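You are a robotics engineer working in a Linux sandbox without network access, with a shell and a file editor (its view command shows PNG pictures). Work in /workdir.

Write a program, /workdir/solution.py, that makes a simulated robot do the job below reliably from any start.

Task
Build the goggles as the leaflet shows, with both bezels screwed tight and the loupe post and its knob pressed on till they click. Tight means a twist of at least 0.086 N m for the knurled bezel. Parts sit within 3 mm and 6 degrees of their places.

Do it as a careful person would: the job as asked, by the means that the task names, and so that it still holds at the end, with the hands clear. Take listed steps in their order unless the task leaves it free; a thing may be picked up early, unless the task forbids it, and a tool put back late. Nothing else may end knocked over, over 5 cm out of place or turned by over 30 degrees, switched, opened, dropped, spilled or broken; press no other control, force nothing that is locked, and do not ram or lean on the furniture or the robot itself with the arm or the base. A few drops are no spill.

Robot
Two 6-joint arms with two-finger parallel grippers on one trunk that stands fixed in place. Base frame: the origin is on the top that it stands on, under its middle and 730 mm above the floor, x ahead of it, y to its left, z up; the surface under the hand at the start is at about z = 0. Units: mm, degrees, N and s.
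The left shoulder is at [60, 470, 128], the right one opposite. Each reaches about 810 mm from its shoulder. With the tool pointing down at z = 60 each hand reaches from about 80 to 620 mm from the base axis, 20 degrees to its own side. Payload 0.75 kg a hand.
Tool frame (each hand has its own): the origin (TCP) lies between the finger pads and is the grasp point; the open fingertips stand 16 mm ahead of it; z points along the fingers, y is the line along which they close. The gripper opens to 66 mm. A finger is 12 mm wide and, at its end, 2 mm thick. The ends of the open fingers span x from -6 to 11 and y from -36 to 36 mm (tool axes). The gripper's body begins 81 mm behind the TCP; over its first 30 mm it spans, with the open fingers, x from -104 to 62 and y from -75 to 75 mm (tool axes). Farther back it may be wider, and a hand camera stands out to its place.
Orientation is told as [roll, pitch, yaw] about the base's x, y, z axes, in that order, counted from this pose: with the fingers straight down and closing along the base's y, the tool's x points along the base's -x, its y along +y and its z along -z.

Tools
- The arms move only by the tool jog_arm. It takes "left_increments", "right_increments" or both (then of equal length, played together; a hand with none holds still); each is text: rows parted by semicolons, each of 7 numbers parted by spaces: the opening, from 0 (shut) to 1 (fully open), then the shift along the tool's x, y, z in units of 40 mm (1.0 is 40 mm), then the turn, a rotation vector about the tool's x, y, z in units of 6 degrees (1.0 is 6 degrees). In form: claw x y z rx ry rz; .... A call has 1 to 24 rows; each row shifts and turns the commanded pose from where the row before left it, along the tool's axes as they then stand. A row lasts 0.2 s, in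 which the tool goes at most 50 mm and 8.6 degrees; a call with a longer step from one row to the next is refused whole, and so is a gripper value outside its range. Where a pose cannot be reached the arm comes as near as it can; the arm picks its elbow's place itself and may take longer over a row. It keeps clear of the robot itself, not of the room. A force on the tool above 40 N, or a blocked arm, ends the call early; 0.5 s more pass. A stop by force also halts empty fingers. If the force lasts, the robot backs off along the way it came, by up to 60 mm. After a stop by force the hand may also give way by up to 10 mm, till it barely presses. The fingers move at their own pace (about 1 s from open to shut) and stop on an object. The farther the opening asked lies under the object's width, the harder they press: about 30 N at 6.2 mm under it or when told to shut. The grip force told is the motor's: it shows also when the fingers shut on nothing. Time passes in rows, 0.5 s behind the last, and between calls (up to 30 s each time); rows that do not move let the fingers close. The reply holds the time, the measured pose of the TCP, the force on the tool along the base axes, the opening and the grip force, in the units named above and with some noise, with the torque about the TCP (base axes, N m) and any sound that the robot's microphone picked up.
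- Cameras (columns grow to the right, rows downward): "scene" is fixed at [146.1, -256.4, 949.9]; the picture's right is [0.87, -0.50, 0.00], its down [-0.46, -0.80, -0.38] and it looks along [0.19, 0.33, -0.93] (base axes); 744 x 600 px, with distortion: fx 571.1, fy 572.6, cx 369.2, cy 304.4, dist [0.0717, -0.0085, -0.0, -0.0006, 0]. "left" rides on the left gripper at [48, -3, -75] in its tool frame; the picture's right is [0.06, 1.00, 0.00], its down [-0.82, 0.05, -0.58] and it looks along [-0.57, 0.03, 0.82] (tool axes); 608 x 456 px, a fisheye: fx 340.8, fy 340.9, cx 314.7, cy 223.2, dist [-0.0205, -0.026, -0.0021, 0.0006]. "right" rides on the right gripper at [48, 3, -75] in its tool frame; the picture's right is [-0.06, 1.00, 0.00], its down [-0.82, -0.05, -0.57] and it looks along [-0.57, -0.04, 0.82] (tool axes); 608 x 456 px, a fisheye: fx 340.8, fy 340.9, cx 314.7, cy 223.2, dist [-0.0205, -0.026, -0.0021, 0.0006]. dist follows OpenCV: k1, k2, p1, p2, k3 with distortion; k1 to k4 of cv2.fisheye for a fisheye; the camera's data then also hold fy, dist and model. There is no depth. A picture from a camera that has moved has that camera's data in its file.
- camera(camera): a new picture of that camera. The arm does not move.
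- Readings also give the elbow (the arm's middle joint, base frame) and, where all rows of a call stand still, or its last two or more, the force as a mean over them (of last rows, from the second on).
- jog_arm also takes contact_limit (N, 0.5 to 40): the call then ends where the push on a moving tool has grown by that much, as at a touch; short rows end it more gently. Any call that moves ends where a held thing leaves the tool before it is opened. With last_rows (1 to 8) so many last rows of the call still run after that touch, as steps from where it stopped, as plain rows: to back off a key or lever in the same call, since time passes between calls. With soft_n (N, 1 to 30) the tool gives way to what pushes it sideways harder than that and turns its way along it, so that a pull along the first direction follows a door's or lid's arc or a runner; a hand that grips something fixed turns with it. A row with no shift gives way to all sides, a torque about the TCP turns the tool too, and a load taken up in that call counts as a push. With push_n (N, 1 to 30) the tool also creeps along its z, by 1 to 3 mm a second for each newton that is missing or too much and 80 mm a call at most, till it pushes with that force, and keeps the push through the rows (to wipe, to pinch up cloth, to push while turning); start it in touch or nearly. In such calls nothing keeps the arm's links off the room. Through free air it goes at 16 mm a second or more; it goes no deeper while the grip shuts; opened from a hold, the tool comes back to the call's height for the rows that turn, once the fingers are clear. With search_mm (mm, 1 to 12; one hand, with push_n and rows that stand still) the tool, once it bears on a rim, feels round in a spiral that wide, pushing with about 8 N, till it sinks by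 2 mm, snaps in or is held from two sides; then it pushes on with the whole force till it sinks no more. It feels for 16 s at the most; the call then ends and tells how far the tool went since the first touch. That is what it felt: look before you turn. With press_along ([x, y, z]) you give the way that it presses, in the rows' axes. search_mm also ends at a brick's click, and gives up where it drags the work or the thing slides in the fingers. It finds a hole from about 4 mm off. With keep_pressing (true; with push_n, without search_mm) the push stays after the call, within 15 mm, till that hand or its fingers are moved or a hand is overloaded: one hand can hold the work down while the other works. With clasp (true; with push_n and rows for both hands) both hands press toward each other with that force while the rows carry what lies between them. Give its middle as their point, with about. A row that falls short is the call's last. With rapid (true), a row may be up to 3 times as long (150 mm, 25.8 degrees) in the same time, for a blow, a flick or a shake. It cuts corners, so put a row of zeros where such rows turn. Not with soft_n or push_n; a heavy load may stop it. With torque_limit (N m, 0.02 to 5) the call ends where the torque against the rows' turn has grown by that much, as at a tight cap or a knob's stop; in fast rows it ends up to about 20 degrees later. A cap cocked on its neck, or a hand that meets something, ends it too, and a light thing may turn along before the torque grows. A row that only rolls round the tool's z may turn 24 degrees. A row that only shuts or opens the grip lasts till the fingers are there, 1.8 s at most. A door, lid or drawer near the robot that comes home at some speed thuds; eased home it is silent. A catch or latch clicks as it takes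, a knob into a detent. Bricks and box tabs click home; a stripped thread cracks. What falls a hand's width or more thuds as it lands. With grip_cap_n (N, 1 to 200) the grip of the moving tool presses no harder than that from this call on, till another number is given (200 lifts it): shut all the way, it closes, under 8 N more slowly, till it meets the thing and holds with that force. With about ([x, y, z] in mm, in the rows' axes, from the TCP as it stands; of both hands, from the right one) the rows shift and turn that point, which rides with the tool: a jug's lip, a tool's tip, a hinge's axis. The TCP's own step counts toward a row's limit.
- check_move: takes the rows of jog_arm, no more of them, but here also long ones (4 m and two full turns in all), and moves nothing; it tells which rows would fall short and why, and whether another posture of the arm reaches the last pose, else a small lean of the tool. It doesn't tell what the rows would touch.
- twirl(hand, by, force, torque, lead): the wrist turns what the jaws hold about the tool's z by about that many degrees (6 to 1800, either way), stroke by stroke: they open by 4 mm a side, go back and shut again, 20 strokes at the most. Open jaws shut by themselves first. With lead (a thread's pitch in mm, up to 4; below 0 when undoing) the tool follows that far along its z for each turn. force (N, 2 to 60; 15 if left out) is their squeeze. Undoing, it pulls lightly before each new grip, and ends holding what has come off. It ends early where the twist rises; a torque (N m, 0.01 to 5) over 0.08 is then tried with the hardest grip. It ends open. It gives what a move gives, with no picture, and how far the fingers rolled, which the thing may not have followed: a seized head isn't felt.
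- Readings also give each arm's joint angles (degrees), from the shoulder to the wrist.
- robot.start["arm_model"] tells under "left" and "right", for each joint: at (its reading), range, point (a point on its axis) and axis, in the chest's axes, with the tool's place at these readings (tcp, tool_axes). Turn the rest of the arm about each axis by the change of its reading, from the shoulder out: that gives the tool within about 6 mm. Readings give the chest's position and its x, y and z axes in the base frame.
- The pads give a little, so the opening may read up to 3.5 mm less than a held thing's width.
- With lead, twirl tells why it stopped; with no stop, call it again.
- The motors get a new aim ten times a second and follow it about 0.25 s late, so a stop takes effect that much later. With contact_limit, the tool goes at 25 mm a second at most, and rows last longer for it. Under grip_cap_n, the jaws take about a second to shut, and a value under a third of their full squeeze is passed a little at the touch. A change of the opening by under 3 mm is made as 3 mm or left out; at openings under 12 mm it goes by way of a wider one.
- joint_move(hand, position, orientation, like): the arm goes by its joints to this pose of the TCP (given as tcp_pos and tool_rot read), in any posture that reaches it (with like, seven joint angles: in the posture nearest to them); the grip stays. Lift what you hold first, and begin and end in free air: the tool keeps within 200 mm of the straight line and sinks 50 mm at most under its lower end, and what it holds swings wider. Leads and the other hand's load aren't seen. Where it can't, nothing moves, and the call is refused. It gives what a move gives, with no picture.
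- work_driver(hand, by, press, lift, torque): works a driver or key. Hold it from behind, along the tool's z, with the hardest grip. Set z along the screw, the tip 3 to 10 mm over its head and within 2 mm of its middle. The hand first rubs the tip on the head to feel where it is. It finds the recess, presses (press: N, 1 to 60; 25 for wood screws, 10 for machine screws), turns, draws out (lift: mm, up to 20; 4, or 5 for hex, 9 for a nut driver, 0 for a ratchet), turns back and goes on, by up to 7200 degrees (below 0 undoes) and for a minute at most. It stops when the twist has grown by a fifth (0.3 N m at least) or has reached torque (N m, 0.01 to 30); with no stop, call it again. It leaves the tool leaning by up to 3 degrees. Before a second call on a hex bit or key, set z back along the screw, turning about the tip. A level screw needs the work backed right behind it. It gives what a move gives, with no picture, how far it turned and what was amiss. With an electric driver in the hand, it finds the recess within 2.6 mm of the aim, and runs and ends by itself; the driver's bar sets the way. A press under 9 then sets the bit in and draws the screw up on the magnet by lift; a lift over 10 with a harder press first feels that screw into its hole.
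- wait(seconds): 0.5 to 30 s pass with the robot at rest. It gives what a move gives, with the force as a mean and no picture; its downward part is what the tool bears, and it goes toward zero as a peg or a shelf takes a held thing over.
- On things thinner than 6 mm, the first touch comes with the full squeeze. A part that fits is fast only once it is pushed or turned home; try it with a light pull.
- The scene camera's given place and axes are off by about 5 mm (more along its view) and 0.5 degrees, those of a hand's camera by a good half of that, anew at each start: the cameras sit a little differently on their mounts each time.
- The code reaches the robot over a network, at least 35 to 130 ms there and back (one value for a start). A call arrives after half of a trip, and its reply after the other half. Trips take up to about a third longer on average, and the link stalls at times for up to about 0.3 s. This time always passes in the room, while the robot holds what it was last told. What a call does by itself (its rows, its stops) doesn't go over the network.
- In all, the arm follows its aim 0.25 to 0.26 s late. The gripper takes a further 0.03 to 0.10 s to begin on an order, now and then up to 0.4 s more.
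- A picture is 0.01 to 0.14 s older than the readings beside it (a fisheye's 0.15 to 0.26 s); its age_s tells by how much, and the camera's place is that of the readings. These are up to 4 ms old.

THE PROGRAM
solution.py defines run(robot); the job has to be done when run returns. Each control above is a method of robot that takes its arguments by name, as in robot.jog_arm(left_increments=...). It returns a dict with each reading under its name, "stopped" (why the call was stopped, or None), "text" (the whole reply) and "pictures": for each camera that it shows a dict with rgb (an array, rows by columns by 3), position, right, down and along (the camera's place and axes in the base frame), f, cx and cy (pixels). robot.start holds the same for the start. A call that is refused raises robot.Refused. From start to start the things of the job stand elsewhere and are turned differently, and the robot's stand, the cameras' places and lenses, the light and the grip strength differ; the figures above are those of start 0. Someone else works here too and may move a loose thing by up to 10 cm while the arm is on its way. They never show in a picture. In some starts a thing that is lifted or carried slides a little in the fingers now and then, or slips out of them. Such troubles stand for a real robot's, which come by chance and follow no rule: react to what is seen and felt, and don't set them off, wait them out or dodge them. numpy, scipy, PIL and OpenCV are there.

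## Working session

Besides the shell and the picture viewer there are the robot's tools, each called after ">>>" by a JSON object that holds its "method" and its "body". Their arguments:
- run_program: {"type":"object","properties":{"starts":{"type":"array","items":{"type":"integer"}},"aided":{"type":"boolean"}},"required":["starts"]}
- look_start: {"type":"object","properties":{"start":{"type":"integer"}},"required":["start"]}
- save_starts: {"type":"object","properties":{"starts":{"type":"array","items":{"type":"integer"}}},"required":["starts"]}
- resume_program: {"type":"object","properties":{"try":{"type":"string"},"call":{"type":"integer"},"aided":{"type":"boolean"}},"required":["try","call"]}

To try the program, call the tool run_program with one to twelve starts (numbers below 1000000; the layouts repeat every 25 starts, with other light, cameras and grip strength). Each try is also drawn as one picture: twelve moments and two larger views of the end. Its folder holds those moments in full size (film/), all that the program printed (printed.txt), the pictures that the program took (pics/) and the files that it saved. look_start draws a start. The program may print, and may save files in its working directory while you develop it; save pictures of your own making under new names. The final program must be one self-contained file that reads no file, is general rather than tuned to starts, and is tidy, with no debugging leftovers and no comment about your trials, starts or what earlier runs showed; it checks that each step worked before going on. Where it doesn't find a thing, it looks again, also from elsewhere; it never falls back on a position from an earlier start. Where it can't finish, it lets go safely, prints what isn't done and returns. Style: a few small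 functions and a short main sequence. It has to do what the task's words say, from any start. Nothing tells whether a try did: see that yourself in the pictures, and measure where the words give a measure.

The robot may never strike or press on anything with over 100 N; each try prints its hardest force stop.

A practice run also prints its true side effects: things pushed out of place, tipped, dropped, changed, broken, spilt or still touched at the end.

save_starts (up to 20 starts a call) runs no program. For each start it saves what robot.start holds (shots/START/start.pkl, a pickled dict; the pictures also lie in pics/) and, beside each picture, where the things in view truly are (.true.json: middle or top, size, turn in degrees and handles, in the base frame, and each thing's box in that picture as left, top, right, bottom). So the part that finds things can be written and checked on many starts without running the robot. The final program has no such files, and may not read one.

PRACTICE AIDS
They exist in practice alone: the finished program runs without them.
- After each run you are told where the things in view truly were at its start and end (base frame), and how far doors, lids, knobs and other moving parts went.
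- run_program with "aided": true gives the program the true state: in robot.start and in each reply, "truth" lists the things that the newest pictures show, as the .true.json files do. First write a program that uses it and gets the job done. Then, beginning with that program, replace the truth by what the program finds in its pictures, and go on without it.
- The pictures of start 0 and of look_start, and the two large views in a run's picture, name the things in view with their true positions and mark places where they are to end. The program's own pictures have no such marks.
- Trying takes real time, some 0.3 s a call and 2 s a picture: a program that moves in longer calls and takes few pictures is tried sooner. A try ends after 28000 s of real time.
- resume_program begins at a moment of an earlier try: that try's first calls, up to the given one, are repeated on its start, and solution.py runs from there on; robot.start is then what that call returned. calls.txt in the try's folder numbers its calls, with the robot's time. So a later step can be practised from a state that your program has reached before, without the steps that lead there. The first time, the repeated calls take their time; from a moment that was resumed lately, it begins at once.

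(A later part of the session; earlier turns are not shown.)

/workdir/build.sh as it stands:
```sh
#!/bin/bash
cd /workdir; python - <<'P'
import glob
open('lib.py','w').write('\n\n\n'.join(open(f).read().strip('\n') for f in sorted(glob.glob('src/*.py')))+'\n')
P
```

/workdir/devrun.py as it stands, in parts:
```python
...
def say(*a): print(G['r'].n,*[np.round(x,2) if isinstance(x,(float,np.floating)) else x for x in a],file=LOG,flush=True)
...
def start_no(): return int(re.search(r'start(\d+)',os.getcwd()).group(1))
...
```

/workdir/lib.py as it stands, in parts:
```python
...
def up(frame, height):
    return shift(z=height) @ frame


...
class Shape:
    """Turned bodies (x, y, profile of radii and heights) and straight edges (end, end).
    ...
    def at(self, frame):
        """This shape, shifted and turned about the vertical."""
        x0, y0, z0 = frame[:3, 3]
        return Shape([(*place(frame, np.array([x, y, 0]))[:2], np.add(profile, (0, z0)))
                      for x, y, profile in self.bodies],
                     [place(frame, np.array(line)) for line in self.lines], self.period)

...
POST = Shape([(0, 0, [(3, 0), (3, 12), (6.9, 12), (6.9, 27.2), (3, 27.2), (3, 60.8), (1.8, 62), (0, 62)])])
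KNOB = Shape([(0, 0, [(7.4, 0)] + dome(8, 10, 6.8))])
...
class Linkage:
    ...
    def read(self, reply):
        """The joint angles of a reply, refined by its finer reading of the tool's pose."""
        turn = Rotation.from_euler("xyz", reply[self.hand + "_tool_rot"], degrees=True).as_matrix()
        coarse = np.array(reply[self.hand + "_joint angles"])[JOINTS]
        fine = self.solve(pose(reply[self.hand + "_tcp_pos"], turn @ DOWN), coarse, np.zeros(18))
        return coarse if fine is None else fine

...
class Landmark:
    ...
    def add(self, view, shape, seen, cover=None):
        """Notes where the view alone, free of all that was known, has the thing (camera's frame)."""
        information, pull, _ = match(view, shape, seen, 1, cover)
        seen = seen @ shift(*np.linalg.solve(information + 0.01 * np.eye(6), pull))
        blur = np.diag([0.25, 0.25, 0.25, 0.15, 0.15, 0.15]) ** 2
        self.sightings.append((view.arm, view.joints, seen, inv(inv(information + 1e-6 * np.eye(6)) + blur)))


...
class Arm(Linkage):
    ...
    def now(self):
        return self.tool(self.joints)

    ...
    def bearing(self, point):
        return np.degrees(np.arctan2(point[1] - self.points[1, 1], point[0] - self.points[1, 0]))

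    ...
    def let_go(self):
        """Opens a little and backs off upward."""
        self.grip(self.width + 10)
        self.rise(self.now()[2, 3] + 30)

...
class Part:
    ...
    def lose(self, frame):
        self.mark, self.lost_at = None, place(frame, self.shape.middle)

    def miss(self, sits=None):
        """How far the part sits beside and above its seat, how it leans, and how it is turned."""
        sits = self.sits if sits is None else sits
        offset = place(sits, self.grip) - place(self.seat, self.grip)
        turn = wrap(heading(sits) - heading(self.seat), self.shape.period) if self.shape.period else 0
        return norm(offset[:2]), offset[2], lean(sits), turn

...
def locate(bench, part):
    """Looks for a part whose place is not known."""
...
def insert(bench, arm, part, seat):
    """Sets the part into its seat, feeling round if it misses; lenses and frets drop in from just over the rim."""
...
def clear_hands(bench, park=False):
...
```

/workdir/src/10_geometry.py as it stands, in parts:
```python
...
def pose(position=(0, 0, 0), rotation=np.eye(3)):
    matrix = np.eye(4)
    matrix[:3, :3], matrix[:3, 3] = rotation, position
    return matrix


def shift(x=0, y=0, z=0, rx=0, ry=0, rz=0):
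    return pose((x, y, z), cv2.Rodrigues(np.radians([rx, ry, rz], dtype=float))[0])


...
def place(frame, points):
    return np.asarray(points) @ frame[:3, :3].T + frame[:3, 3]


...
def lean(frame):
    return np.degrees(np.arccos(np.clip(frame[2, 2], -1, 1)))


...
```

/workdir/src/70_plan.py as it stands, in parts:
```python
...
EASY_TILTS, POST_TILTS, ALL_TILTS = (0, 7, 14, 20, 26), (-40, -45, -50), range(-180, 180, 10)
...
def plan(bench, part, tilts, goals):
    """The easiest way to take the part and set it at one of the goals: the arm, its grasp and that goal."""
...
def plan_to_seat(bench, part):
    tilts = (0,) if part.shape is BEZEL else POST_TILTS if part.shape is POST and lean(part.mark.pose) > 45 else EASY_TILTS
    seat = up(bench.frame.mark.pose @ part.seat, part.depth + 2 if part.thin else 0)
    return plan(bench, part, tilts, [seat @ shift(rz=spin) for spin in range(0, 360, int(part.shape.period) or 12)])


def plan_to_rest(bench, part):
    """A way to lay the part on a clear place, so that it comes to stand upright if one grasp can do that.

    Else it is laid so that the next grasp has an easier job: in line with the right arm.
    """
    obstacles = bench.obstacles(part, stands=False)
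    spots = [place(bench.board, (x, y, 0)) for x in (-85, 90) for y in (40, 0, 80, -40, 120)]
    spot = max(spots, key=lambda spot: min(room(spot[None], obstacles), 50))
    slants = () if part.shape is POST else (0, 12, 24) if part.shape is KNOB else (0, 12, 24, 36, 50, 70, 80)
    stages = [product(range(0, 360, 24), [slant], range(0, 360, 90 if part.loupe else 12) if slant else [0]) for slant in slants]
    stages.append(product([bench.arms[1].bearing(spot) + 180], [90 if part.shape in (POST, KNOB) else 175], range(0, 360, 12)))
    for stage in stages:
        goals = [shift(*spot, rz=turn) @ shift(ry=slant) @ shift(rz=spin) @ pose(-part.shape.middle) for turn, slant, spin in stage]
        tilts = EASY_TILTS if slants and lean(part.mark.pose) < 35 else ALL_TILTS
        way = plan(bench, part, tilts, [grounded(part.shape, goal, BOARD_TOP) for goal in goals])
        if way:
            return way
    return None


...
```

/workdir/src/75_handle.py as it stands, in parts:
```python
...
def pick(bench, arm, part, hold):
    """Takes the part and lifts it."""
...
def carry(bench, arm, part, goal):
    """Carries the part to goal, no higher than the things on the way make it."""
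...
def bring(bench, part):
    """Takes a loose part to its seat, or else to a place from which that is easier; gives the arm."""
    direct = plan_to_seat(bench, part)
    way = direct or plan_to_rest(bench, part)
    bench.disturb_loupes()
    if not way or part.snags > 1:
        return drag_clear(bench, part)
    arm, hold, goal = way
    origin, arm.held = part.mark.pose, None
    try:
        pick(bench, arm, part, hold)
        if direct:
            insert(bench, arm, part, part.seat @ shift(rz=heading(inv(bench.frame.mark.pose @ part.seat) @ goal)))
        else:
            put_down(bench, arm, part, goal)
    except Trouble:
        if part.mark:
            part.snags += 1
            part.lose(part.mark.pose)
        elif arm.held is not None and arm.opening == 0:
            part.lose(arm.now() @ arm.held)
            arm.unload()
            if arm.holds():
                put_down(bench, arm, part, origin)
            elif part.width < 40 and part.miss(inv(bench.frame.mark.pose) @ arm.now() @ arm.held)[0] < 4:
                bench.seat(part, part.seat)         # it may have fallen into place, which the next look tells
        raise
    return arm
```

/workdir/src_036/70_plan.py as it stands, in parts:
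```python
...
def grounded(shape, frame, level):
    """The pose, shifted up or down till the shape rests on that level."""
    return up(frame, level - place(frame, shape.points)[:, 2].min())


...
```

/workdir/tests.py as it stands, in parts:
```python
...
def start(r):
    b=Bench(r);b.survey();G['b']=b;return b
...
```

```bash
cd /workdir; export OMP_NUM_THREADS=1 OPENBLAS_NUM_THREADS=1
python - <<'P'
s=open('src/70_plan.py').read()
old="""    stages.append(product([bench.arms[1].bearing(spot) + 180], [90 if part.shape in (POST, KNOB) else 175], range(0, 360, 12)))
"""
new="""    line, lying = bench.arms[1].bearing(spot) + 180, 90 if part.shape in (POST, KNOB) else 175
    stages.append([(line - 30, 172, 180)] if part.loupe else [(line, lying, spin) for spin in range(0, 360, 12)])
"""
assert old in s
open('src/70_plan.py','w').write(s.replace(old,new))
s=open('src/75_handle.py').read()
old="""            elif part.width < 40 and part.miss(inv(bench.frame.mark.pose) @ arm.now() @ arm.held)[0] < 4:
"""
new="""            elif part.width < 40 and bench.frame.mark and part.miss(inv(bench.frame.mark.pose) @ arm.now() @ arm.held)[0] < 4:
"""
assert old in s
open('src/75_handle.py','w').write(s.replace(old,new))
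P
./build.sh; cat dev.py; cat lg.sh; cat t16.py
cat >> tests.py <<'P'
def tumble(items):
    def main(r):
        b=start(r);rng=np.random.default_rng(start_no())
        for k,(x,y),slant,spin,h in items:
            p=b.parts[k];spot=place(b.board,(x,y,0))
            try:
                for sl in range(slant,60,-8):
                    goals=[up(grounded(p.shape,shift(*spot,rz=a)@shift(ry=sl)@shift(rz=s)@pose(-p.shape.middle),9),h) for a in range(0,360,24) for s in (spin if p.loupe else range(0,360,12))]
                    w=lib.plan(b,p,ALL_TILTS,goals)
                    if w: break
                arm,hold,goal=w
                lib.pick(b,arm,p,hold);lib.carry(b,arm,p,goal);arm.let_go();p.lose(goal)
            except Trouble as t: say('TROUBLE',t);lib.clear_hands(b,True);p.mark and p.lose(p.mark.pose)
            for n in range(9):
                try:
                    if not p.mark: lib.locate(b,p)
                    T=p.mark.pose;say('STATE',n,p.name,place(inv(b.board)@T,p.shape.middle),'lean',lean(T),'x',T[2,0],'y',T[2,1])
                    if lib.plan_to_seat(b,p): say('UPRIGHT',p.name,n);break
                    lib.bring(b,p)
                except Trouble as t: say('TROUBLE',t);lib.clear_hands(b)
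                except Failure as t: say('FAILURE',t);break
    return main
P
```

```text
import sys,pickle,time,glob,json,os
sys.path.insert(0,'/workdir')
from lib import *
import lib
np.set_printoptions(precision=2,suppress=True,linewidth=200)
def overlay(view,items,centre=None,half=None,size=500,raw=None):
    """items: (shape, seen pose[, cover]); crop about camera-frame point centre, half in mm; rotated 180"""
    if centre is None: c=np.array([304,228.]);h=304
    else: c=view.pixels(np.array(centre,float));h=half*341/norm(centre)
    k=size/(2*h);M=np.array([[-k,0,size/2+k*c[0]],[0,-k,size/2+k*c[1]]])
    im=cv2.warpAffine(np.uint8(view.rgb if raw is None else raw)[:,:,::-1],M,(size,size),flags=cv2.INTER_CUBIC)
    for it in items:
        sh,T=it[:2];eye=inv(T)[:3,3];P,D=sh.edges(eye)
        if len(it)>2 and it[2]: P=P[~it[2].hides(P,eye)]
        X=place(T,P);ok=view.shows(X)
        for u,o in zip(view.pixels(X)@M[:,:2].T+M[:,2],ok): cv2.circle(im,tuple(np.rint(u*8).astype(int).tolist()),7,(255,255,0) if o else (255,0,255),-1,cv2.LINE_AA,3)
    return im
def sheet(ims,cols,path='/workdir/pics/m.png'):
    ims=list(ims)
    while len(ims)%cols: ims.append(0*ims[0])
    cv2.imwrite(path,np.vstack([np.hstack(ims[i:i+cols]) for i in range(0,len(ims),cols)]))
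def label(im,s):
    cv2.putText(im,s,(4,14),0,.45,(0,0,0),3);cv2.putText(im,s,(4,14),0,.45,(255,255,255),1);return im
class Rec:
    """robot proxy that records calls"""
    def __init__(s,robot,n0=0): s._r=robot;s.start=robot.start;s.Refused=robot.Refused;s.log=[];s.n=n0
    def __getattr__(s,k):
        f=getattr(s._r,k)
        def g(**kw):
            t=time.time();r=f(**kw);r['real']=time.time()-t;s.n+=1;s.log.append((k,kw,pack(r)));return r
        return g
    def truth(s,part):
        for k,kw,x in s.log[::-1][:12]:
            t=x.get('truth') or []
            T=[(t['centre'],t.get('tilt')) for t in (t['things'] if isinstance(t,dict) else t) if 'size' in t and t['name'].endswith(part.name.replace('left ','').replace('right ',''))]
            if T: return T
    def dump(s,path='calls.pkl'): pickle.dump((pack(s.start),s.log),open(path,'wb'))
def pack(r):
    r={k:v for k,v in r.items() if k not in('left','right','scene')}
    if r.get('pictures'): r['pictures']={h:{**p,'rgb':cv2.imencode('.png',p['rgb'])[1]} for h,p in r['pictures'].items()}
    return r
def unpack(r):
    if r.get('pictures'): r={**r,'pictures':{h:{**p,'rgb':cv2.imdecode(p['rgb'],1)} for h,p in r['pictures'].items()}}
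    return r
class Replay:
    class Refused(Exception): pass
    def __init__(s,path): st,s.log=pickle.load(open(path,'rb'));s.start=unpack(st);s.n=0
    def __getattr__(s,k):
        def g(**kw):
            if s.n>=len(s.log) or s.log[s.n][0]!=k: raise EOFError('replay ends at %d'%s.n)
            s.n+=1;return unpack(s.log[s.n-1][2])
        return g
def truth(n):
    T={}
    for c in ['scene','left','right']:
        for t in json.load(open(f'/workdir/shots/{n%25}/pics/000_{c}.true.json'))['things']:
            if 'size' in t: T[t['name'],tuple(t['centre'])]=t
    return list(T.values())
#!/bin/bash
# lg.sh run [from] [to] [grep]
awk -v a=${2:-0} -v b=${3:-99999} '$1>=a && $1<=b' /workdir/runs/$1/log.txt | grep -E "${4:-.}" | sed 's/  */ /g;s/\[ /[/g;s/ \]/]/g;s/; the commanded pose is now the measured one//'
from dev import *
old=Bench.note
OUT=[]
def note(b,part,found,tracks=()):
    if sys._getframe(1).f_code.co_name=='adopt' and part is not b.frame:
        level=min(LEVELS,key=lambda z:abs(z-found[2,3]));OUT.append('%s %.1f/%.1f'%(part.name[:3]+part.name[-2:],found[2,3]-level,lean(found)))
    old(b,part,found,tracks)
Bench.note=note
class R:
    class Refused(Exception): pass
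    def __init__(s,run):
        s.M=pickle.load(open('runs/%s/moves.pkl'%run,'rb'));s.P=pickle.load(open('runs/%s/rec.pkl'%run,'rb'))[1];s.n=0
    def __getattr__(s,k):
        def g(**kw):
            assert s.M[s.n][0]==k;s.n+=1;r=dict(s.M[s.n-1][2])
            if k=='camera': p=s.P[s.n];r['pictures']={kw['camera']:{**p,'rgb':cv2.imdecode(p['rgb'],1)}}
            return r
        return g
for run in sys.argv[1:]:
    r=R(run);r.start=pickle.load(open('shots/%d/start.pkl'%(int(run.split('start')[1])%25),'rb'))
    B0,_=pickle.load(open(sorted(glob.glob('runs/%s/state*.pkl'%run))[0],'rb'))
    b=Bench(r)
    for a,a0 in zip(b.arms,B0.arms): a.axes,a.points,a.home,a.home_tool=a0.axes,a0.points,a0.home,a0.home_tool
    OUT.clear();t=time.time();b.survey();print(run,*OUT,'%.0fs'%(time.time()-t),flush=True)
```

```bash
cd /workdir; cat > solution.py <<'P'
import sys
sys.path.insert(0,'/workdir')
import devrun,tests
def run(robot):
    n=devrun.start_no()
    items={3020:[(7,(-85,90),100,[90,270],12),(9,(-85,-20),100,None,8)],
           3021:[(8,(-85,90),108,[0],25),(9,(-85,-20),92,None,25)]}[n]
    devrun.run(robot,main=tests.tumble(items))
P
```

```text
(no output)
```

>>> {"method": "run_program", "body": {"starts": [3020,3021], "aided": true}}

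```text
start 3020: the program ran to its end; ended at 600 s after 352 calls; force stops 0; side effects: none; picture: runs/044_start3020/film.png
truly, at the start (base frame, mm): goggle frame middle [325.0, 50.0, 27.0], turned -90.0 degrees; green lens middle [350.0, -165.0, 21.0], turned -90.0 degrees; orange lens middle [415.0, 220.0, 21.0], turned -90.0 degrees; copper cog fret middle [415.0, -110.0, 21.0], turned -90.0 degrees; silver cross fret middle [350.0, 265.0, 21.0], turned -90.0 degrees; large loupe middle [459.0, 92.0, 15.0], turned 171.0 degrees; small loupe middle [495.0, 269.0, 15.0], turned -21.0 degrees; knurled bezel middle [183.0, 233.0, 11.0], turned 2.0 degrees; knurled bezel middle [229.0, -197.0, 15.0], turned -52.0 degrees; loupe post middle [440.0, -35.0, 40.0], turned -90.0 degrees; copper knob middle [303.0, -145.0, 17.0], turned 36.0 degrees; beige project board middle [370.0, 50.0, 10.0], turned -90.0 degrees; goggles leaflet middle [640.0, 50.0, 133.0], turned -90.0 degrees
truly, at the end (base frame, mm): goggle frame middle [325.0, 50.0, 27.0], turned -90.0 degrees; green lens middle [350.0, -165.0, 21.0], turned -90.0 degrees; orange lens middle [415.0, 220.0, 21.0], turned -90.0 degrees; copper cog fret middle [415.0, -110.0, 21.0], turned -90.0 degrees; silver cross fret middle [350.0, 265.0, 21.0], turned -90.0 degrees; large loupe middle [241.0, 51.0, 15.0], turned 73.0 degrees; small loupe middle [495.0, 269.0, 15.0], turned -21.0 degrees; knurled bezel middle [183.0, 233.0, 11.0], turned 2.0 degrees; knurled bezel middle [229.0, -197.0, 15.0], turned -52.0 degrees; loupe post middle [440.0, -35.0, 40.0], turned -90.0 degrees; copper knob middle [414.0, 52.0, 17.0], turned -16.0 degrees; beige project board middle [370.0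, 50.0, 10.0], turned -90.0 degrees; goggles leaflet middle [640.0, 50.0, 133.0], turned -90.0 degrees

start 3021: the program ran to its end; ended at 318 s after 218 calls; force stops 0; side effects: none; picture: runs/044_start3021/film.png
truly, at the start (base frame, mm): goggle frame middle [325.0, 50.0, 27.0], turned -90.0 degrees; green lens middle [350.0, -165.0, 21.0], turned -90.0 degrees; orange lens middle [415.0, 220.0, 21.0], turned -90.0 degrees; copper cog fret middle [415.0, -110.0, 21.0], turned -90.0 degrees; silver cross fret middle [350.0, 265.0, 21.0], turned -90.0 degrees; large loupe middle [466.0, 24.0, 15.0], turned 17.0 degrees; small loupe middle [388.0, 331.0, 15.0], turned 152.0 degrees; knurled bezel middle [272.0, 255.0, 15.0], turned 3.0 degrees; knurled bezel middle [203.0, -179.0, 15.0], turned 107.0 degrees; loupe post middle [440.0, -35.0, 40.0], turned -90.0 degrees; copper knob middle [462.0, -201.0, 17.0], turned 108.0 degrees; beige project board middle [370.0, 50.0, 10.0], turned -90.0 degrees; goggles leaflet middle [647.0, 26.0, 133.0], turned -90.0 degrees
truly, at the end (base frame, mm): goggle frame middle [325.0, 50.0, 27.0], turned -90.0 degrees; green lens middle [350.0, -165.0, 21.0], turned -90.0 degrees; orange lens middle [415.0, 220.0, 21.0], turned -90.0 degrees; copper cog fret middle [415.0, -110.0, 21.0], turned -90.0 degrees; silver cross fret middle [350.0, 265.0, 21.0], turned -90.0 degrees; large loupe middle [466.0, 24.0, 15.0], turned 17.0 degrees; small loupe middle [233.0, 63.0, 15.0], turned 80.0 degrees; knurled bezel middle [272.0, 255.0, 15.0], turned 3.0 degrees; knurled bezel middle [203.0, -179.0, 15.0], turned 107.0 degrees; loupe post middle [440.0, -35.0, 40.0], turned -90.0 degrees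; copper knob middle [242.0, -29.0, 17.0], turned 54.0 degrees; beige project board middle [370.0, 50.0, 10.0], turned -90.0 degrees; goggles leaflet middle [647.0, 26.0, 133.0], turned -90.0 degrees
```

```bash
cd /workdir; for s in 3020 3021; do echo == $s; ./lg.sh 044_start$s 0 9999 'STATE|UPRIGHT|TROUBLE|FAILURE|plan|found|study|DRAG|!|inhand' | cut -c1-230; done
```

```text
== 3020
50 plan large loupe lean 0>100 ('right', 'hold 50', ['yaw 86 tilt 50 side -0', 'yaw -169 tilt -50 side 6']) 2s
65 inhand 0.61 w 12.6 [0.19 -0.58 0.06 -0.08 0.16 0.14] at [5.86 -0.16 17.96]
86 study [244.02 96.77 37.28] -> 0.58 [244.48 92.1 22.24] 88.89 48s
151 study [329.32 -86.93 -1.99] -> 0.27 [325.04 -67.07 30.4] 33.27 58s
166 study [250 70 15] -> 0.57 [244.72 92.68 22.15] 88.23 63s
181 study [502 -210 15] -> 0.3 [525.85 -166.34 18.63] 123.74 56s
196 study [242 118 15] -> 0.57 [244.55 91.81 22.79] 88.99 68s
211 study [254 -250 15] -> 0.25 [217.37 -226.25 33.82] 60.92 64s
225 study [327.79 5.43 45.] -> 0.2 [342.5 -10.02 35.56] 151.46 77s
240 study [329.04 83.42 45.] -> 0.3 [322.73 55.42 36.6] 31.38 78s
240 found [244.66 92.52 22.64] 88.88 loose [([241.0, 96.0, 22.0], 90)]
240 STATE 0 large loupe [-84.3 85.77 13.67] lean 88.88 x -0.22 y 0.98
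240 plan large loupe lean 89>0 None 0s
240 plan large loupe lean 89>0 None 0s
240 plan large loupe lean 89>0 ('right', 'hold 40', ['yaw 13 tilt 49 side -5', 'yaw 180 tilt -40 side 0']) 1s
260 inhand 0.68 w 12.9 [-0.46 -0.16 0.02 0.01 0.08 -0.52] at [0.49 -0.1 17.8]
266 inhand 0.79 w 12.9 [-0.11 0.1 -0.01 -0. -0.03 0.03] at [0.38 -0.02 17.72]
271 STATE 1 large loupe [-85. 40. 6.03] lean 0.0 x 0.0 y 0.0
271 plan large loupe lean 0>0 ('right', 'hold 0', ['yaw 132 tilt -0 side 0', 'yaw -1 tilt -0 side -0']) 1s
271 UPRIGHT large loupe 1
271 plan knob lean 0>100 ('left', 'hold 50', ['yaw -36 tilt 50 side 0', 'yaw -144 tilt -50 side -0']) 2s
297 inhand 0.55 w 15.1 [0.31 -1.05 -0.05 0.02 0.01 -0.] at [5.39 -0.05 18.71]
317 study [242.25 -13.22 25.2] -> 0.69 [243.31 -11.77 14.33] 93.84 43s
317 found [241.76 -12.52 16.48] 91.53 loose [([239.0, -8.0, 17.0], 88)]
317 STATE 0 knob [-85.5 -19.31 7.51] lean 91.53 x -1.0 y 0.0
317 plan knob lean 92>0 None 0s
317 plan knob lean 92>0 None 0s
317 plan knob lean 92>0 ('left', 'hold 50', ['yaw -145 tilt -42 side 0', 'yaw -96 tilt 50 side 0']) 1s
342 inhand 0.64 w 14.8 [2.65 1.03 -0.2 -0.1 -4.58 -0.01] at [6.08 0.11 19.78]
347 inhand 0.64 w 14.8 [0.23 -0. 0.04 -0.01 -0.01 0.] at [5.89 0.11 19.92]
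352 STATE 1 knob [90. 40. 8.38] lean 0.0 x -0.0 y 0.0
352 plan knob lean 0>0 ('left', 'hold 7', ['yaw -48 tilt 7 side 0', 'yaw -61 tilt 7 side -0']) 1s
352 UPRIGHT knob 1
== 3021
50 plan small loupe lean 0>108 None 2s
50 plan small loupe lean 0>100 None 2s
50 plan small loupe lean 0>92 ('left', 'hold 40', ['yaw -27 tilt -40 side 0', 'yaw -108 tilt 52 side 0']) 2s
64 inhand 0.75 w 13.0 [0.35 0.29 0. 0. -0.01 0.17] at [2.36 0.01 16.07]
84 study [231.41 103.71 65.59] -> 0.31 [198.44 115.33 23.19] 89.54 41s
148 study [221.33 45.55 5.27] -> 0.84 [225.33 66.16 16.12] 1.19 48s
148 found [224.66 65.99 15.14] 0.1 loose [([233.0, 63.0, 15.0], 0)]
148 STATE 0 small loupe [-92.12 52.35 6.16] lean 0.1 x -0.0 y 0.0
148 plan small loupe lean 0>0 ('left', 'hold 7', ['yaw -147 tilt 7 side 0', 'yaw -2 tilt 7 side -0']) 1s
148 UPRIGHT small loupe 0
148 plan knob lean 0>92 ('right', 'hold 40', ['yaw 72 tilt 40 side -0', 'yaw 0 tilt -52 side -0']) 2s
171 inhand 0.66 w 15.0 [0.54 2.02 -0.82 -5.07 1.63 -0.] at [4.99 -0. 20.11]
191 study [232.48 -6.28 42.04] -> 0.65 [233.57 -7.27 15.74] 91.76 42s
191 found [232.67 -7.19 15.56] 93.64 loose [([240.0, -10.0, 17.0], 89)]
191 STATE 0 knob [-84.82 -20.91 6.58] lean 93.64 x -1.0 y 0.0
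191 plan knob lean 94>0 None 0s
191 plan knob lean 94>0 None 0s
191 plan knob lean 94>0 ('left', 'hold 60', ['yaw 4 tilt -34 side 0', 'yaw 24 tilt 60 side 0']) 1s
208 inhand 0.64 w 15.0 [0.58 -0.31 -0.08 -0.01 -0.01 0.] at [6.33 0.14 16.86]
213 inhand 0.51 w 15.0 [-0.93 -0.02 0.03 -0.01 -0.01 0.] at [6.77 0.13 16.04]
218 STATE 1 knob [-85. -40. 8.42] lean 0.0 x 0.0 y 0.0
218 plan knob lean 0>0 ('right', 'hold 0', ['yaw 72 tilt -0 side 0', 'yaw 61 tilt -0 side -0']) 1s
218 UPRIGHT knob 1
```

```bash
cd /workdir; export OMP_NUM_THREADS=1 OPENBLAS_NUM_THREADS=1
python - <<'P'
import ast,re,collections
src=open('lib.py').read();t=ast.parse(src)
defs=set()
for n in ast.walk(t):
    if isinstance(n,(ast.FunctionDef,ast.ClassDef)): defs.add(n.name)
for n in t.body:
    if isinstance(n,ast.Assign):
        for x in ast.walk(n.targets[0]):
            if isinstance(x,ast.Name): defs.add(x.id)
        for tg in n.targets[1:]:
            for x in ast.walk(tg):
                if isinstance(x,ast.Name): defs.add(x.id)
use=collections.Counter()
for n in ast.walk(t):
    if isinstance(n,ast.Name) and isinstance(n.ctx,ast.Load): use[n.id]+=1
    if isinstance(n,ast.Attribute) and isinstance(n.ctx,ast.Load): use[n.attr]+=1
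print('unused',[d for d in defs if not use[d]])
attrs={n.attr for n in ast.walk(t) if isinstance(n,ast.Attribute) and isinstance(n.ctx,ast.Store)}
print('attrs unused',[a for a in attrs if not use[a]])
# unused args/locals
for f in ast.walk(t):
    if isinstance(f,ast.FunctionDef):
        loads={n.id for n in ast.walk(f) if isinstance(n,ast.Name) and isinstance(n.ctx,ast.Load)}
        st={n.id for n in ast.walk(f) if isinstance(n,ast.Name) and isinstance(n.ctx,ast.Store)}|{a.arg for a in f.args.args}
        u=[x for x in st-loads if x!='_' and x!='self']
        if u: print(f.name,u)
print(max(len(l) for l in src.split('\n')),sum(len(l)>130 for l in src.split('\n')),len(src.split('\n')))
P
ls runs | tail -30 | tr '\n' ' '; free -m; python -c "
import resource,sys,runpy
sys.argv=['t16.py','043_start2008']
runpy.run_path('t16.py')
print(resource.getrusage(resource.RUSAGE_SELF).ru_maxrss/1024,'MB')"; df -h /workdir | tail -1
```

```text
unused ['run', '__add__']
attrs unused []
at ['x0', 'y0']
144 7 1727
037_start46 037_start47 037_start48 037_start49 037_start50 038_start2000 038_start2001 038_start2002 038_start2003 038_start2004 038_start2005 039_start2005 040_start2005 041_start3000 041_start3001 041_start3003 041_start3004 041_start3005 041_start3006 042_start3010 042_start3011 042_start3012 043_start2006 043_start2007 043_start2008 043_start2009 043_start2010 043_start2011 044_start3020 044_start3021                total        used        free      shared  buff/cache   available
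Mem:            3984         341        3629          13         255        3643
Swap:              0           0           0
043_start2008 lefel 0.0/1.1 rigel 0.5/0.8 croet 0.2/0.6 coget -0.6/0.3 larpe 0.6/0.1 smape 0.5/3.7 loust 0.5/0.5 grens 0.6/2.1 orans -0.7/0.7 knoob -0.2/0.6 58s
451.5 MB
/dev/vda        252G  9.4G   72G  12% /
```

```bash
cd /workdir; python - <<'P'
s=open('src/20_shapes.py').read()
old='''        x0, y0, z0 = frame[:3, 3]
        return Shape([(*place(frame, np.array([x, y, 0]))[:2], np.add(profile, (0, z0)))
'''
new='''        return Shape([(*place(frame, (x, y, 0))[:2], np.add(profile, (0, frame[2, 3])))
'''
assert old in s
open('src/20_shapes.py','w').write(s.replace(old,new))
P
./build.sh; cp lib.py solution.py; cp lib.py good6.py; python -c "import solution"
```

```text
(no output)
```

>>> {"method": "run_program", "body": {"starts": [51,52,53,54,55,56,57,58,59,60,61,62]}}

```text
start 51: the program ran to its end; ended at 1047 s after 808 calls; force stops 0; side effects: none; picture: runs/045_start51/film.png
truly, at the start (base frame, mm): goggle frame middle [325.0, 50.0, 27.0], turned -90.0 degrees; green lens middle [350.0, -165.0, 21.0], turned -90.0 degrees; orange lens middle [415.0, 220.0, 21.0], turned -90.0 degrees; copper cog fret middle [415.0, -110.0, 21.0], turned -90.0 degrees; silver cross fret middle [350.0, 265.0, 21.0], turned -90.0 degrees; large loupe middle [436.0, 65.0, 15.0], turned -70.0 degrees; small loupe middle [444.0, 292.0, 15.0], turned 11.0 degrees; knurled bezel middle [77.0, 150.0, 6.0], turned -73.0 degrees; knurled bezel middle [259.0, -207.0, 15.0], turned 50.0 degrees; loupe post middle [440.0, -35.0, 40.0], turned -90.0 degrees; copper knob middle [211.0, -118.0, 17.0], turned -135.0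 degrees; beige project board middle [370.0, 50.0, 10.0], turned -90.0 degrees; goggles leaflet middle [642.0, 69.0, 133.0], turned -90.0 degrees
truly, at the end (base frame, mm): goggle frame middle [325.0, 50.0, 27.0], turned -91.0 degrees; green lens middle [326.0, 89.0, 41.0], turned -76.0 degrees; orange lens middle [325.0, 11.0, 41.0], turned -116.0 degrees; copper cog fret middle [326.0, 89.0, 44.0], turned -91.0 degrees; silver cross fret middle [325.0, 11.0, 44.0], turned -91.0 degrees; large loupe middle [334.0, -4.0, 56.0], turned -62.0 degrees; small loupe middle [364.0, -10.0, 69.0], turned -135.0 degrees; knurled bezel middle [326.0, 89.0, 43.0], turned -52.0 degrees; knurled bezel middle [325.0, 11.0, 43.0], turned 48.0 degrees; loupe post middle [346.0, -27.0, 54.0], turned -83.0 degrees; copper knob middle [346.0, -27.0, 83.0], turned -146.0 degrees
right bezel: the right bezel is not where it was
The goggles are built.

start 52: the program ran to its end; ended at 782 s after 662 calls; force stops 0; side effects: none; picture: runs/045_start52/film.png
truly, at the start (base frame, mm): goggle frame middle [325.0, 50.0, 27.0], turned -90.0 degrees; green lens middle [350.0, -165.0, 21.0], turned -90.0 degrees; orange lens middle [415.0, 220.0, 21.0], turned -90.0 degrees; copper cog fret middle [415.0, -110.0, 21.0], turned -90.0 degrees; silver cross fret middle [350.0, 265.0, 21.0], turned -90.0 degrees; large loupe middle [455.0, 37.0, 15.0], turned -4.0 degrees; small loupe middle [479.0, -111.0, 15.0], turned -110.0 degrees; knurled bezel middle [275.0, 225.0, 15.0], turned -90.0 degrees; knurled bezel middle [241.0, -208.0, 15.0], turned -128.0 degrees; loupe post middle [440.0, -35.0, 40.0], turned -90.0 degrees; copper knob middle [485.0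, -177.0, 17.0], turned -17.0 degrees; beige project board middle [370.0, 50.0, 10.0], turned -90.0 degrees; goggles leaflet middle [640.0, 50.0, 133.0], turned -90.0 degrees
truly, at the end (base frame, mm): goggle frame middle [324.0, 50.0, 27.0], turned -91.0 degrees; green lens middle [325.0, 89.0, 41.0], turned -104.0 degrees; orange lens middle [323.0, 11.0, 41.0], turned -117.0 degrees; copper cog fret middle [325.0, 89.0, 44.0], turned -91.0 degrees; silver cross fret middle [323.0, 11.0, 44.0], turned -92.0 degrees; large loupe middle [331.0, -4.0, 56.0], turned -60.0 degrees; small loupe middle [361.0, -10.0, 69.0], turned -135.0 degrees; knurled bezel middle [325.0, 89.0, 43.0], turned -107.0 degrees; knurled bezel middle [323.0, 11.0, 43.0], turned -148.0 degrees; loupe post middle [344.0, -27.0, 54.0], turned -85.0 degrees; copper knob middle [344.0, -27.0, 83.0], turned -32.0 degrees
The goggles are built.

start 53: the program ran to its end; ended at 935 s after 763 calls; force stops 0; side effects: none; picture: runs/045_start53/film.png
truly, at the start (base frame, mm): goggle frame middle [325.0, 33.0, 27.0], turned -90.0 degrees; green lens middle [350.0, -182.0, 21.0], turned -90.0 degrees; orange lens middle [415.0, 203.0, 21.0], turned -90.0 degrees; copper cog fret middle [415.0, -127.0, 21.0], turned -90.0 degrees; silver cross fret middle [350.0, 248.0, 21.0], turned -90.0 degrees; large loupe middle [449.0, 49.0, 15.0], turned -74.0 degrees; small loupe middle [331.0, 322.0, 15.0], turned -77.0 degrees; knurled bezel middle [250.0, 250.0, 15.0], turned 171.0 degrees; knurled bezel middle [130.0, -92.0, 6.0], turned 135.0 degrees; loupe post middle [440.0, -52.0, 40.0], turned -90.0 degrees; copper knob middle [244.0, -211.0, 17.0], turned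 -10.0 degrees; beige project board middle [370.0, 33.0, 10.0], turned -90.0 degrees; goggles leaflet middle [648.0, 30.0, 133.0], turned -89.0 degrees
truly, at the end (base frame, mm): goggle frame middle [324.0, 34.0, 27.0], turned -90.0 degrees; green lens middle [324.0, 73.0, 41.0], turned -78.0 degrees; orange lens middle [324.0, -5.0, 41.0], turned -115.0 degrees; copper cog fret middle [324.0, 73.0, 44.0], turned -90.0 degrees; silver cross fret middle [324.0, -5.0, 44.0], turned -90.0 degrees; large loupe middle [333.0, -20.0, 56.0], turned -60.0 degrees; small loupe middle [363.0, -25.0, 69.0], turned -133.0 degrees; knurled bezel middle [324.0, 73.0, 43.0], turned 156.0 degrees; knurled bezel middle [324.0, -5.0, 43.0], turned 97.0 degrees; loupe post middle [347.0, -43.0, 54.0], turned -85.0 degrees; copper knob middle [347.0, -43.0, 83.0], turned -10.0 degrees
The goggles are built.

start 54: the program ran to its end; ended at 857 s after 677 calls; force stops 0; side effects: none; picture: runs/045_start54/film.png
truly, at the start (base frame, mm): goggle frame middle [325.0, 50.0, 27.0], turned -90.0 degrees; green lens middle [350.0, -165.0, 21.0], turned -90.0 degrees; orange lens middle [415.0, 220.0, 21.0], turned -90.0 degrees; copper cog fret middle [415.0, -110.0, 21.0], turned -90.0 degrees; silver cross fret middle [350.0, 265.0, 21.0], turned -90.0 degrees; large loupe middle [436.0, 65.0, 15.0], turned -70.0 degrees; small loupe middle [509.0, 184.0, 15.0], turned -101.0 degrees; knurled bezel middle [196.0, 249.0, 13.0], turned -38.0 degrees; knurled bezel middle [203.0, -181.0, 15.0], turned -42.0 degrees; loupe post middle [440.0, -35.0, 40.0], turned -90.0 degrees; copper knob middle [302.0, -230.0, 17.0], turned -104.0 degrees; beige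 project board middle [370.0, 50.0, 10.0], turned -90.0 degrees; goggles leaflet middle [644.0, 109.0, 133.0], turned -91.0 degrees
truly, at the end (base frame, mm): goggle frame middle [327.0, 52.0, 27.0], turned -92.0 degrees; green lens middle [328.0, 91.0, 41.0], turned -81.0 degrees; orange lens middle [327.0, 13.0, 41.0], turned -116.0 degrees; copper cog fret middle [328.0, 90.0, 44.0], turned -91.0 degrees; silver cross fret middle [326.0, 13.0, 44.0], turned -92.0 degrees; large loupe middle [335.0, -2.0, 56.0], turned -63.0 degrees; small loupe middle [365.0, -9.0, 69.0], turned -136.0 degrees; knurled bezel middle [328.0, 91.0, 43.0], turned -102.0 degrees; knurled bezel middle [326.0, 13.0, 43.0], turned -110.0 degrees; loupe post middle [347.0, -26.0, 54.0], turned -85.0 degrees; copper knob middle [347.0, -26.0, 83.0], turned -94.0 degrees
The goggles are built.

start 55: the program ran to its end; ended at 962 s after 788 calls; force stops 0; side effects: none; picture: runs/045_start55/film.png
truly, at the start (base frame, mm): goggle frame middle [325.0, 50.0, 27.0], turned -90.0 degrees; green lens middle [350.0, -165.0, 21.0], turned -90.0 degrees; orange lens middle [415.0, 220.0, 21.0], turned -90.0 degrees; copper cog fret middle [415.0, -110.0, 21.0], turned -90.0 degrees; silver cross fret middle [350.0, 265.0, 21.0], turned -90.0 degrees; large loupe middle [436.0, 65.0, 15.0], turned -70.0 degrees; small loupe middle [473.0, 191.0, 15.0], turned 102.0 degrees; knurled bezel middle [192.0, 248.0, 12.0], turned 109.0 degrees; knurled bezel middle [182.0, -125.0, 11.0], turned 104.0 degrees; loupe post middle [440.0, -35.0, 40.0], turned -90.0 degrees; copper knob middle [488.0, 37.0, 17.0], turned 97.0 degrees; beige project board middle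 [370.0, 50.0, 10.0], turned -90.0 degrees; goggles leaflet middle [640.0, 50.0, 133.0], turned -90.0 degrees
truly, at the end (base frame, mm): goggle frame middle [332.0, 47.0, 27.0], turned -87.0 degrees; green lens middle [329.0, 86.0, 41.0], turned -54.0 degrees; orange lens middle [334.0, 8.0, 41.0], turned -112.0 degrees; copper cog fret middle [330.0, 86.0, 44.0], turned -88.0 degrees; silver cross fret middle [334.0, 8.0, 44.0], turned -86.0 degrees; large loupe middle [344.0, -6.0, 56.0], turned -58.0 degrees; small loupe middle [374.0, -11.0, 69.0], turned -132.0 degrees; knurled bezel middle [329.0, 86.0, 43.0], turned 53.0 degrees; knurled bezel middle [334.0, 8.0, 43.0], turned 8.0 degrees; loupe post middle [358.0, -29.0, 54.0], turned -90.0 degrees; copper knob middle [358.0, -29.0, 83.0], turned 103.0 degrees
left bezel: the left arm refused a move: it found no way there; nothing moved
left hand: the left arm refused a move: it found no way there; nothing moved
right hand: the right arm refused a move: it found no way there; nothing moved
knob: the frame cannot be held down
The goggles are built.

start 56: the program ran to its end; ended at 1107 s after 875 calls; force stops 0; side effects: none; picture: runs/045_start56/film.png
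truly, at the start (base frame, mm): goggle frame middle [325.0, 50.0, 27.0], turned -90.0 degrees; green lens middle [350.0, -165.0, 21.0], turned -90.0 degrees; orange lens middle [415.0, 220.0, 21.0], turned -90.0 degrees; copper cog fret middle [415.0, -110.0, 21.0], turned -90.0 degrees; silver cross fret middle [350.0, 265.0, 21.0], turned -90.0 degrees; large loupe middle [450.0, 106.0, 15.0], turned 13.0 degrees; small loupe middle [500.0, 216.0, 15.0], turned -95.0 degrees; knurled bezel middle [242.0, 258.0, 15.0], turned -27.0 degrees; knurled bezel middle [470.0, -191.0, 15.0], turned 73.0 degrees; loupe post middle [440.0, -35.0, 40.0], turned -90.0 degrees; copper knob middle [439.0, 156.0, 17.0], turned 99.0 degrees; beige project board middle [370.0, 50.0, 10.0], turned -90.0 degrees; goggles leaflet middle [641.0, 41.0, 133.0], turned -90.0 degrees
truly, at the end (base frame, mm): goggle frame middle [324.0, 51.0, 27.0], turned -89.0 degrees; green lens middle [324.0, 90.0, 41.0], turned -87.0 degrees; orange lens middle [325.0, 12.0, 41.0], turned -114.0 degrees; copper cog fret middle [324.0, 90.0, 44.0], turned -90.0 degrees; silver cross fret middle [325.0, 12.0, 44.0], turned -89.0 degrees; large loupe middle [334.0, -2.0, 56.0], turned -61.0 degrees; small loupe middle [364.0, -8.0, 69.0], turned -134.0 degrees; knurled bezel middle [324.0, 90.0, 43.0], turned -54.0 degrees; knurled bezel middle [325.0, 12.0, 43.0], turned 100.0 degrees; loupe post middle [347.0, -25.0, 54.0], turned -87.0 degrees; copper knob middle [347.0, -25.0, 83.0], turned 72.0 degrees
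left bezel: the left arm refused a move: it found no way there; nothing moved
left hand: the left arm refused a move: it found no way there; nothing moved
small loupe: stopped in row 1 (left hand): the held thing left the tool; the commanded pose is now the measured one
The goggles are built.

start 57: the program ran to its end; ended at 826 s after 675 calls; force stops 0; side effects: none; picture: runs/045_start57/film.png
truly, at the start (base frame, mm): goggle frame middle [325.0, 50.0, 27.0], turned -90.0 degrees; green lens middle [350.0, -165.0, 21.0], turned -90.0 degrees; orange lens middle [415.0, 220.0, 21.0], turned -90.0 degrees; copper cog fret middle [415.0, -110.0, 21.0], turned -90.0 degrees; silver cross fret middle [350.0, 265.0, 21.0], turned -90.0 degrees; large loupe middle [447.0, 50.0, 15.0], turned 55.0 degrees; small loupe middle [495.0, 222.0, 15.0], turned 165.0 degrees; knurled bezel middle [100.0, 117.0, 6.0], turned -21.0 degrees; knurled bezel middle [242.0, -172.0, 15.0], turned 119.0 degrees; loupe post middle [440.0, -35.0, 40.0], turned -90.0 degrees; copper knob middle [505.0, 136.0, 17.0], turned -154.0 degrees; beige project board middle [370.0, 50.0, 10.0], turned -90.0 degrees; goggles leaflet middle [640.0, 50.0, 133.0], turned -90.0 degrees
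truly, at the end (base frame, mm): goggle frame middle [325.0, 49.0, 27.0], turned -93.0 degrees; green lens middle [328.0, 87.0, 41.0], turned -56.0 degrees; orange lens middle [323.0, 10.0, 41.0], turned -119.0 degrees; copper cog fret middle [328.0, 88.0, 44.0], turned -93.0 degrees; silver cross fret middle [323.0, 10.0, 44.0], turned -94.0 degrees; large loupe middle [331.0, -6.0, 56.0], turned -64.0 degrees; small loupe middle [361.0, -13.0, 69.0], turned -138.0 degrees; knurled bezel middle [327.0, 88.0, 43.0], turned -3.0 degrees; knurled bezel middle [323.0, 10.0, 43.0], turned 96.0 degrees; loupe post middle [343.0, -29.0, 54.0], turned -85.0 degrees; copper knob middle [343.0, -29.0, 83.0], turned -148.0 degrees
The goggles are built.

start 58: the program ran to its end; ended at 789 s after 650 calls; force stops 0; side effects: none; picture: runs/045_start58/film.png
truly, at the start (base frame, mm): goggle frame middle [325.0, 50.0, 27.0], turned -90.0 degrees; green lens middle [350.0, -165.0, 21.0], turned -90.0 degrees; orange lens middle [415.0, 220.0, 21.0], turned -90.0 degrees; copper cog fret middle [415.0, -110.0, 21.0], turned -90.0 degrees; silver cross fret middle [350.0, 265.0, 21.0], turned -90.0 degrees; large loupe middle [436.0, 65.0, 15.0], turned -70.0 degrees; small loupe middle [432.0, 298.0, 15.0], turned 101.0 degrees; knurled bezel middle [267.0, 247.0, 15.0], turned -119.0 degrees; knurled bezel middle [227.0, -105.0, 15.0], turned -173.0 degrees; loupe post middle [440.0, -35.0, 40.0], turned -90.0 degrees; copper knob middle [417.0, -177.0, 17.0], turned -173.0 degrees; beige project board middle [370.0, 50.0, 10.0], turned -90.0 degrees; goggles leaflet middle [643.0, 10.0, 133.0], turned -90.0 degrees
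truly, at the end (base frame, mm): goggle frame middle [325.0, 52.0, 27.0], turned -90.0 degrees; green lens middle [325.0, 91.0, 41.0], turned -77.0 degrees; orange lens middle [325.0, 13.0, 41.0], turned -117.0 degrees; copper cog fret middle [325.0, 91.0, 44.0], turned -90.0 degrees; silver cross fret middle [326.0, 13.0, 44.0], turned -91.0 degrees; large loupe middle [334.0, -2.0, 56.0], turned -59.0 degrees; small loupe middle [364.0, -7.0, 69.0], turned -133.0 degrees; knurled bezel middle [325.0, 91.0, 43.0], turned -150.0 degrees; knurled bezel middle [325.0, 13.0, 43.0], turned 161.0 degrees; loupe post middle [347.0, -25.0, 54.0], turned -82.0 degrees; copper knob middle [347.0, -25.0, 83.0], turned -161.0 degrees
The goggles are built.

start 59: the program ran to its end; ended at 955 s after 757 calls; force stops 0; side effects: none; picture: runs/045_start59/film.png
truly, at the start (base frame, mm): goggle frame middle [325.0, 50.0, 27.0], turned -90.0 degrees; green lens middle [350.0, -165.0, 21.0], turned -90.0 degrees; orange lens middle [415.0, 220.0, 21.0], turned -90.0 degrees; copper cog fret middle [415.0, -110.0, 21.0], turned -90.0 degrees; silver cross fret middle [350.0, 265.0, 21.0], turned -90.0 degrees; large loupe middle [448.0, 41.0, 15.0], turned 91.0 degrees; small loupe middle [504.0, 241.0, 15.0], turned -121.0 degrees; knurled bezel middle [275.0, 225.0, 15.0], turned -90.0 degrees; knurled bezel middle [262.0, -219.0, 15.0], turned -112.0 degrees; loupe post middle [440.0, -35.0, 40.0], turned -90.0 degrees; copper knob middle [518.0, -112.0, 17.0], turned 8.0 degrees; beige project board middle [370.0, 50.0, 10.0], turned -90.0 degrees; goggles leaflet middle [645.0, 59.0, 133.0], turned -91.0 degrees
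truly, at the end (base frame, mm): goggle frame middle [324.0, 48.0, 27.0], turned -89.0 degrees; green lens middle [324.0, 87.0, 41.0], turned -77.0 degrees; orange lens middle [325.0, 9.0, 41.0], turned -113.0 degrees; copper cog fret middle [324.0, 87.0, 44.0], turned -89.0 degrees; silver cross fret middle [325.0, 9.0, 44.0], turned -89.0 degrees; large loupe middle [334.0, -5.0, 56.0], turned -61.0 degrees; small loupe middle [364.0, -11.0, 69.0], turned -134.0 degrees; knurled bezel middle [324.0, 87.0, 43.0], turned -94.0 degrees; knurled bezel middle [325.0, 9.0, 43.0], turned -115.0 degrees; loupe post middle [347.0, -28.0, 54.0], turned -83.0 degrees; copper knob middle [347.0, -28.0, 83.0], turned 57.0 degrees
left bezel: the left bezel is not where it was
left bezel: the frame cannot be held down
The goggles are built.

start 60: the program ran to its end; ended at 988 s after 807 calls; force stops 0; side effects: none; picture: runs/045_start60/film.png
truly, at the start (base frame, mm): goggle frame middle [325.0, 50.0, 27.0], turned -90.0 degrees; green lens middle [350.0, -165.0, 21.0], turned -90.0 degrees; orange lens middle [415.0, 220.0, 21.0], turned -90.0 degrees; copper cog fret middle [415.0, -110.0, 21.0], turned -90.0 degrees; silver cross fret middle [350.0, 265.0, 21.0], turned -90.0 degrees; large loupe middle [436.0, 65.0, 15.0], turned -70.0 degrees; small loupe middle [332.0, 356.0, 15.0], turned -105.0 degrees; knurled bezel middle [242.0, 266.0, 15.0], turned 136.0 degrees; knurled bezel middle [482.0, -198.0, 15.0], turned -99.0 degrees; loupe post middle [440.0, -35.0, 40.0], turned -90.0 degrees; copper knob middle [495.0, -40.0, 17.0], turned 54.0 degrees; beige project board middle [370.0, 50.0, 10.0], turned -90.0 degrees; goggles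 leaflet middle [640.0, 50.0, 133.0], turned -90.0 degrees
truly, at the end (base frame, mm): goggle frame middle [325.0, 51.0, 27.0], turned -90.0 degrees; green lens middle [325.0, 90.0, 41.0], turned -74.0 degrees; orange lens middle [325.0, 12.0, 41.0], turned -116.0 degrees; copper cog fret middle [326.0, 90.0, 44.0], turned -91.0 degrees; silver cross fret middle [325.0, 12.0, 44.0], turned -90.0 degrees; large loupe middle [334.0, -2.0, 56.0], turned -61.0 degrees; small loupe middle [364.0, -8.0, 69.0], turned -134.0 degrees; knurled bezel middle [325.0, 90.0, 43.0], turned 115.0 degrees; knurled bezel middle [325.0, 12.0, 43.0], turned -128.0 degrees; loupe post middle [347.0, -26.0, 54.0], turned -83.0 degrees; copper knob middle [347.0, -26.0, 83.0], turned 64.0 degrees
small loupe: the small loupe is not where it was
The goggles are built.

start 61: the program ran to its end; ended at 809 s after 661 calls; force stops 0; side effects: none; picture: runs/045_start61/film.png
truly, at the start (base frame, mm): goggle frame middle [325.0, 50.0, 27.0], turned -90.0 degrees; green lens middle [350.0, -165.0, 21.0], turned -90.0 degrees; orange lens middle [415.0, 220.0, 21.0], turned -90.0 degrees; copper cog fret middle [415.0, -110.0, 21.0], turned -90.0 degrees; silver cross fret middle [350.0, 265.0, 21.0], turned -90.0 degrees; large loupe middle [467.0, 26.0, 15.0], turned -102.0 degrees; small loupe middle [492.0, 270.0, 15.0], turned 112.0 degrees; knurled bezel middle [231.0, 268.0, 15.0], turned -137.0 degrees; knurled bezel middle [270.0, -225.0, 15.0], turned -7.0 degrees; loupe post middle [440.0, -35.0, 40.0], turned -90.0 degrees; copper knob middle [481.0, -169.0, 17.0], turned 155.0 degrees; beige project board middle [370.0, 50.0, 10.0],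 turned -90.0 degrees; goggles leaflet middle [646.0, 34.0, 133.0], turned -90.0 degrees
truly, at the end (base frame, mm): goggle frame middle [325.0, 50.0, 27.0], turned -92.0 degrees; green lens middle [326.0, 89.0, 41.0], turned -102.0 degrees; orange lens middle [324.0, 11.0, 41.0], turned -117.0 degrees; copper cog fret middle [326.0, 89.0, 44.0], turned -92.0 degrees; silver cross fret middle [324.0, 11.0, 44.0], turned -92.0 degrees; large loupe middle [332.0, -4.0, 56.0], turned -62.0 degrees; small loupe middle [362.0, -11.0, 69.0], turned -137.0 degrees; knurled bezel middle [326.0, 89.0, 43.0], turned -168.0 degrees; knurled bezel middle [324.0, 11.0, 43.0], turned -14.0 degrees; loupe post middle [344.0, -28.0, 54.0], turned -84.0 degrees; copper knob middle [344.0, -28.0, 83.0], turned 153.0 degrees
The goggles are built.

start 62: the program ran to its end; ended at 794 s after 665 calls; force stops 0; side effects: none; picture: runs/045_start62/film.png
truly, at the start (base frame, mm): goggle frame middle [325.0, 50.0, 27.0], turned -90.0 degrees; green lens middle [350.0, -165.0, 21.0], turned -90.0 degrees; orange lens middle [415.0, 220.0, 21.0], turned -90.0 degrees; copper cog fret middle [415.0, -110.0, 21.0], turned -90.0 degrees; silver cross fret middle [350.0, 265.0, 21.0], turned -90.0 degrees; large loupe middle [436.0, 65.0, 15.0], turned -70.0 degrees; small loupe middle [467.0, 164.0, 15.0], turned -173.0 degrees; knurled bezel middle [275.0, 225.0, 15.0], turned -90.0 degrees; knurled bezel middle [255.0, -215.0, 15.0], turned -172.0 degrees; loupe post middle [440.0, -35.0, 40.0], turned -90.0 degrees; copper knob middle [509.0, -134.0, 17.0], turned 72.0 degrees; beige project board middle [370.0, 50.0, 10.0], turned -90.0 degrees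; goggles leaflet middle [640.0, 38.0, 133.0], turned -90.0 degrees
truly, at the end (base frame, mm): goggle frame middle [320.0, 52.0, 27.0], turned -90.0 degrees; green lens middle [320.0, 90.0, 41.0], turned -79.0 degrees; orange lens middle [320.0, 12.0, 41.0], turned -115.0 degrees; copper cog fret middle [320.0, 91.0, 44.0], turned -89.0 degrees; silver cross fret middle [320.0, 12.0, 44.0], turned -90.0 degrees; large loupe middle [329.0, -2.0, 56.0], turned -61.0 degrees; small loupe middle [359.0, -8.0, 69.0], turned -135.0 degrees; knurled bezel middle [320.0, 91.0, 43.0], turned -121.0 degrees; knurled bezel middle [320.0, 13.0, 43.0], turned -177.0 degrees; loupe post middle [342.0, -25.0, 54.0], turned -83.0 degrees; copper knob middle [342.0, -25.0, 83.0], turned 46.0 degrees
The goggles are built.
```

```bash
cd /workdir; ls runs/045_start55 | head; grep -n -i -E "refus|no way" runs/045_start55/calls.txt runs/045_start56/calls.txt | cut -c1-400; sed -n 1,5p runs/045_start55/calls.txt | cut -c1-300
```

```text
calls.txt
film
film.png
pics
printed.txt
solution.py
1 1.6 s joint_move
2 2.6 s joint_move
3 3.4 s jog_arm
4 3.5 s camera
5 5.3 s joint_move
```

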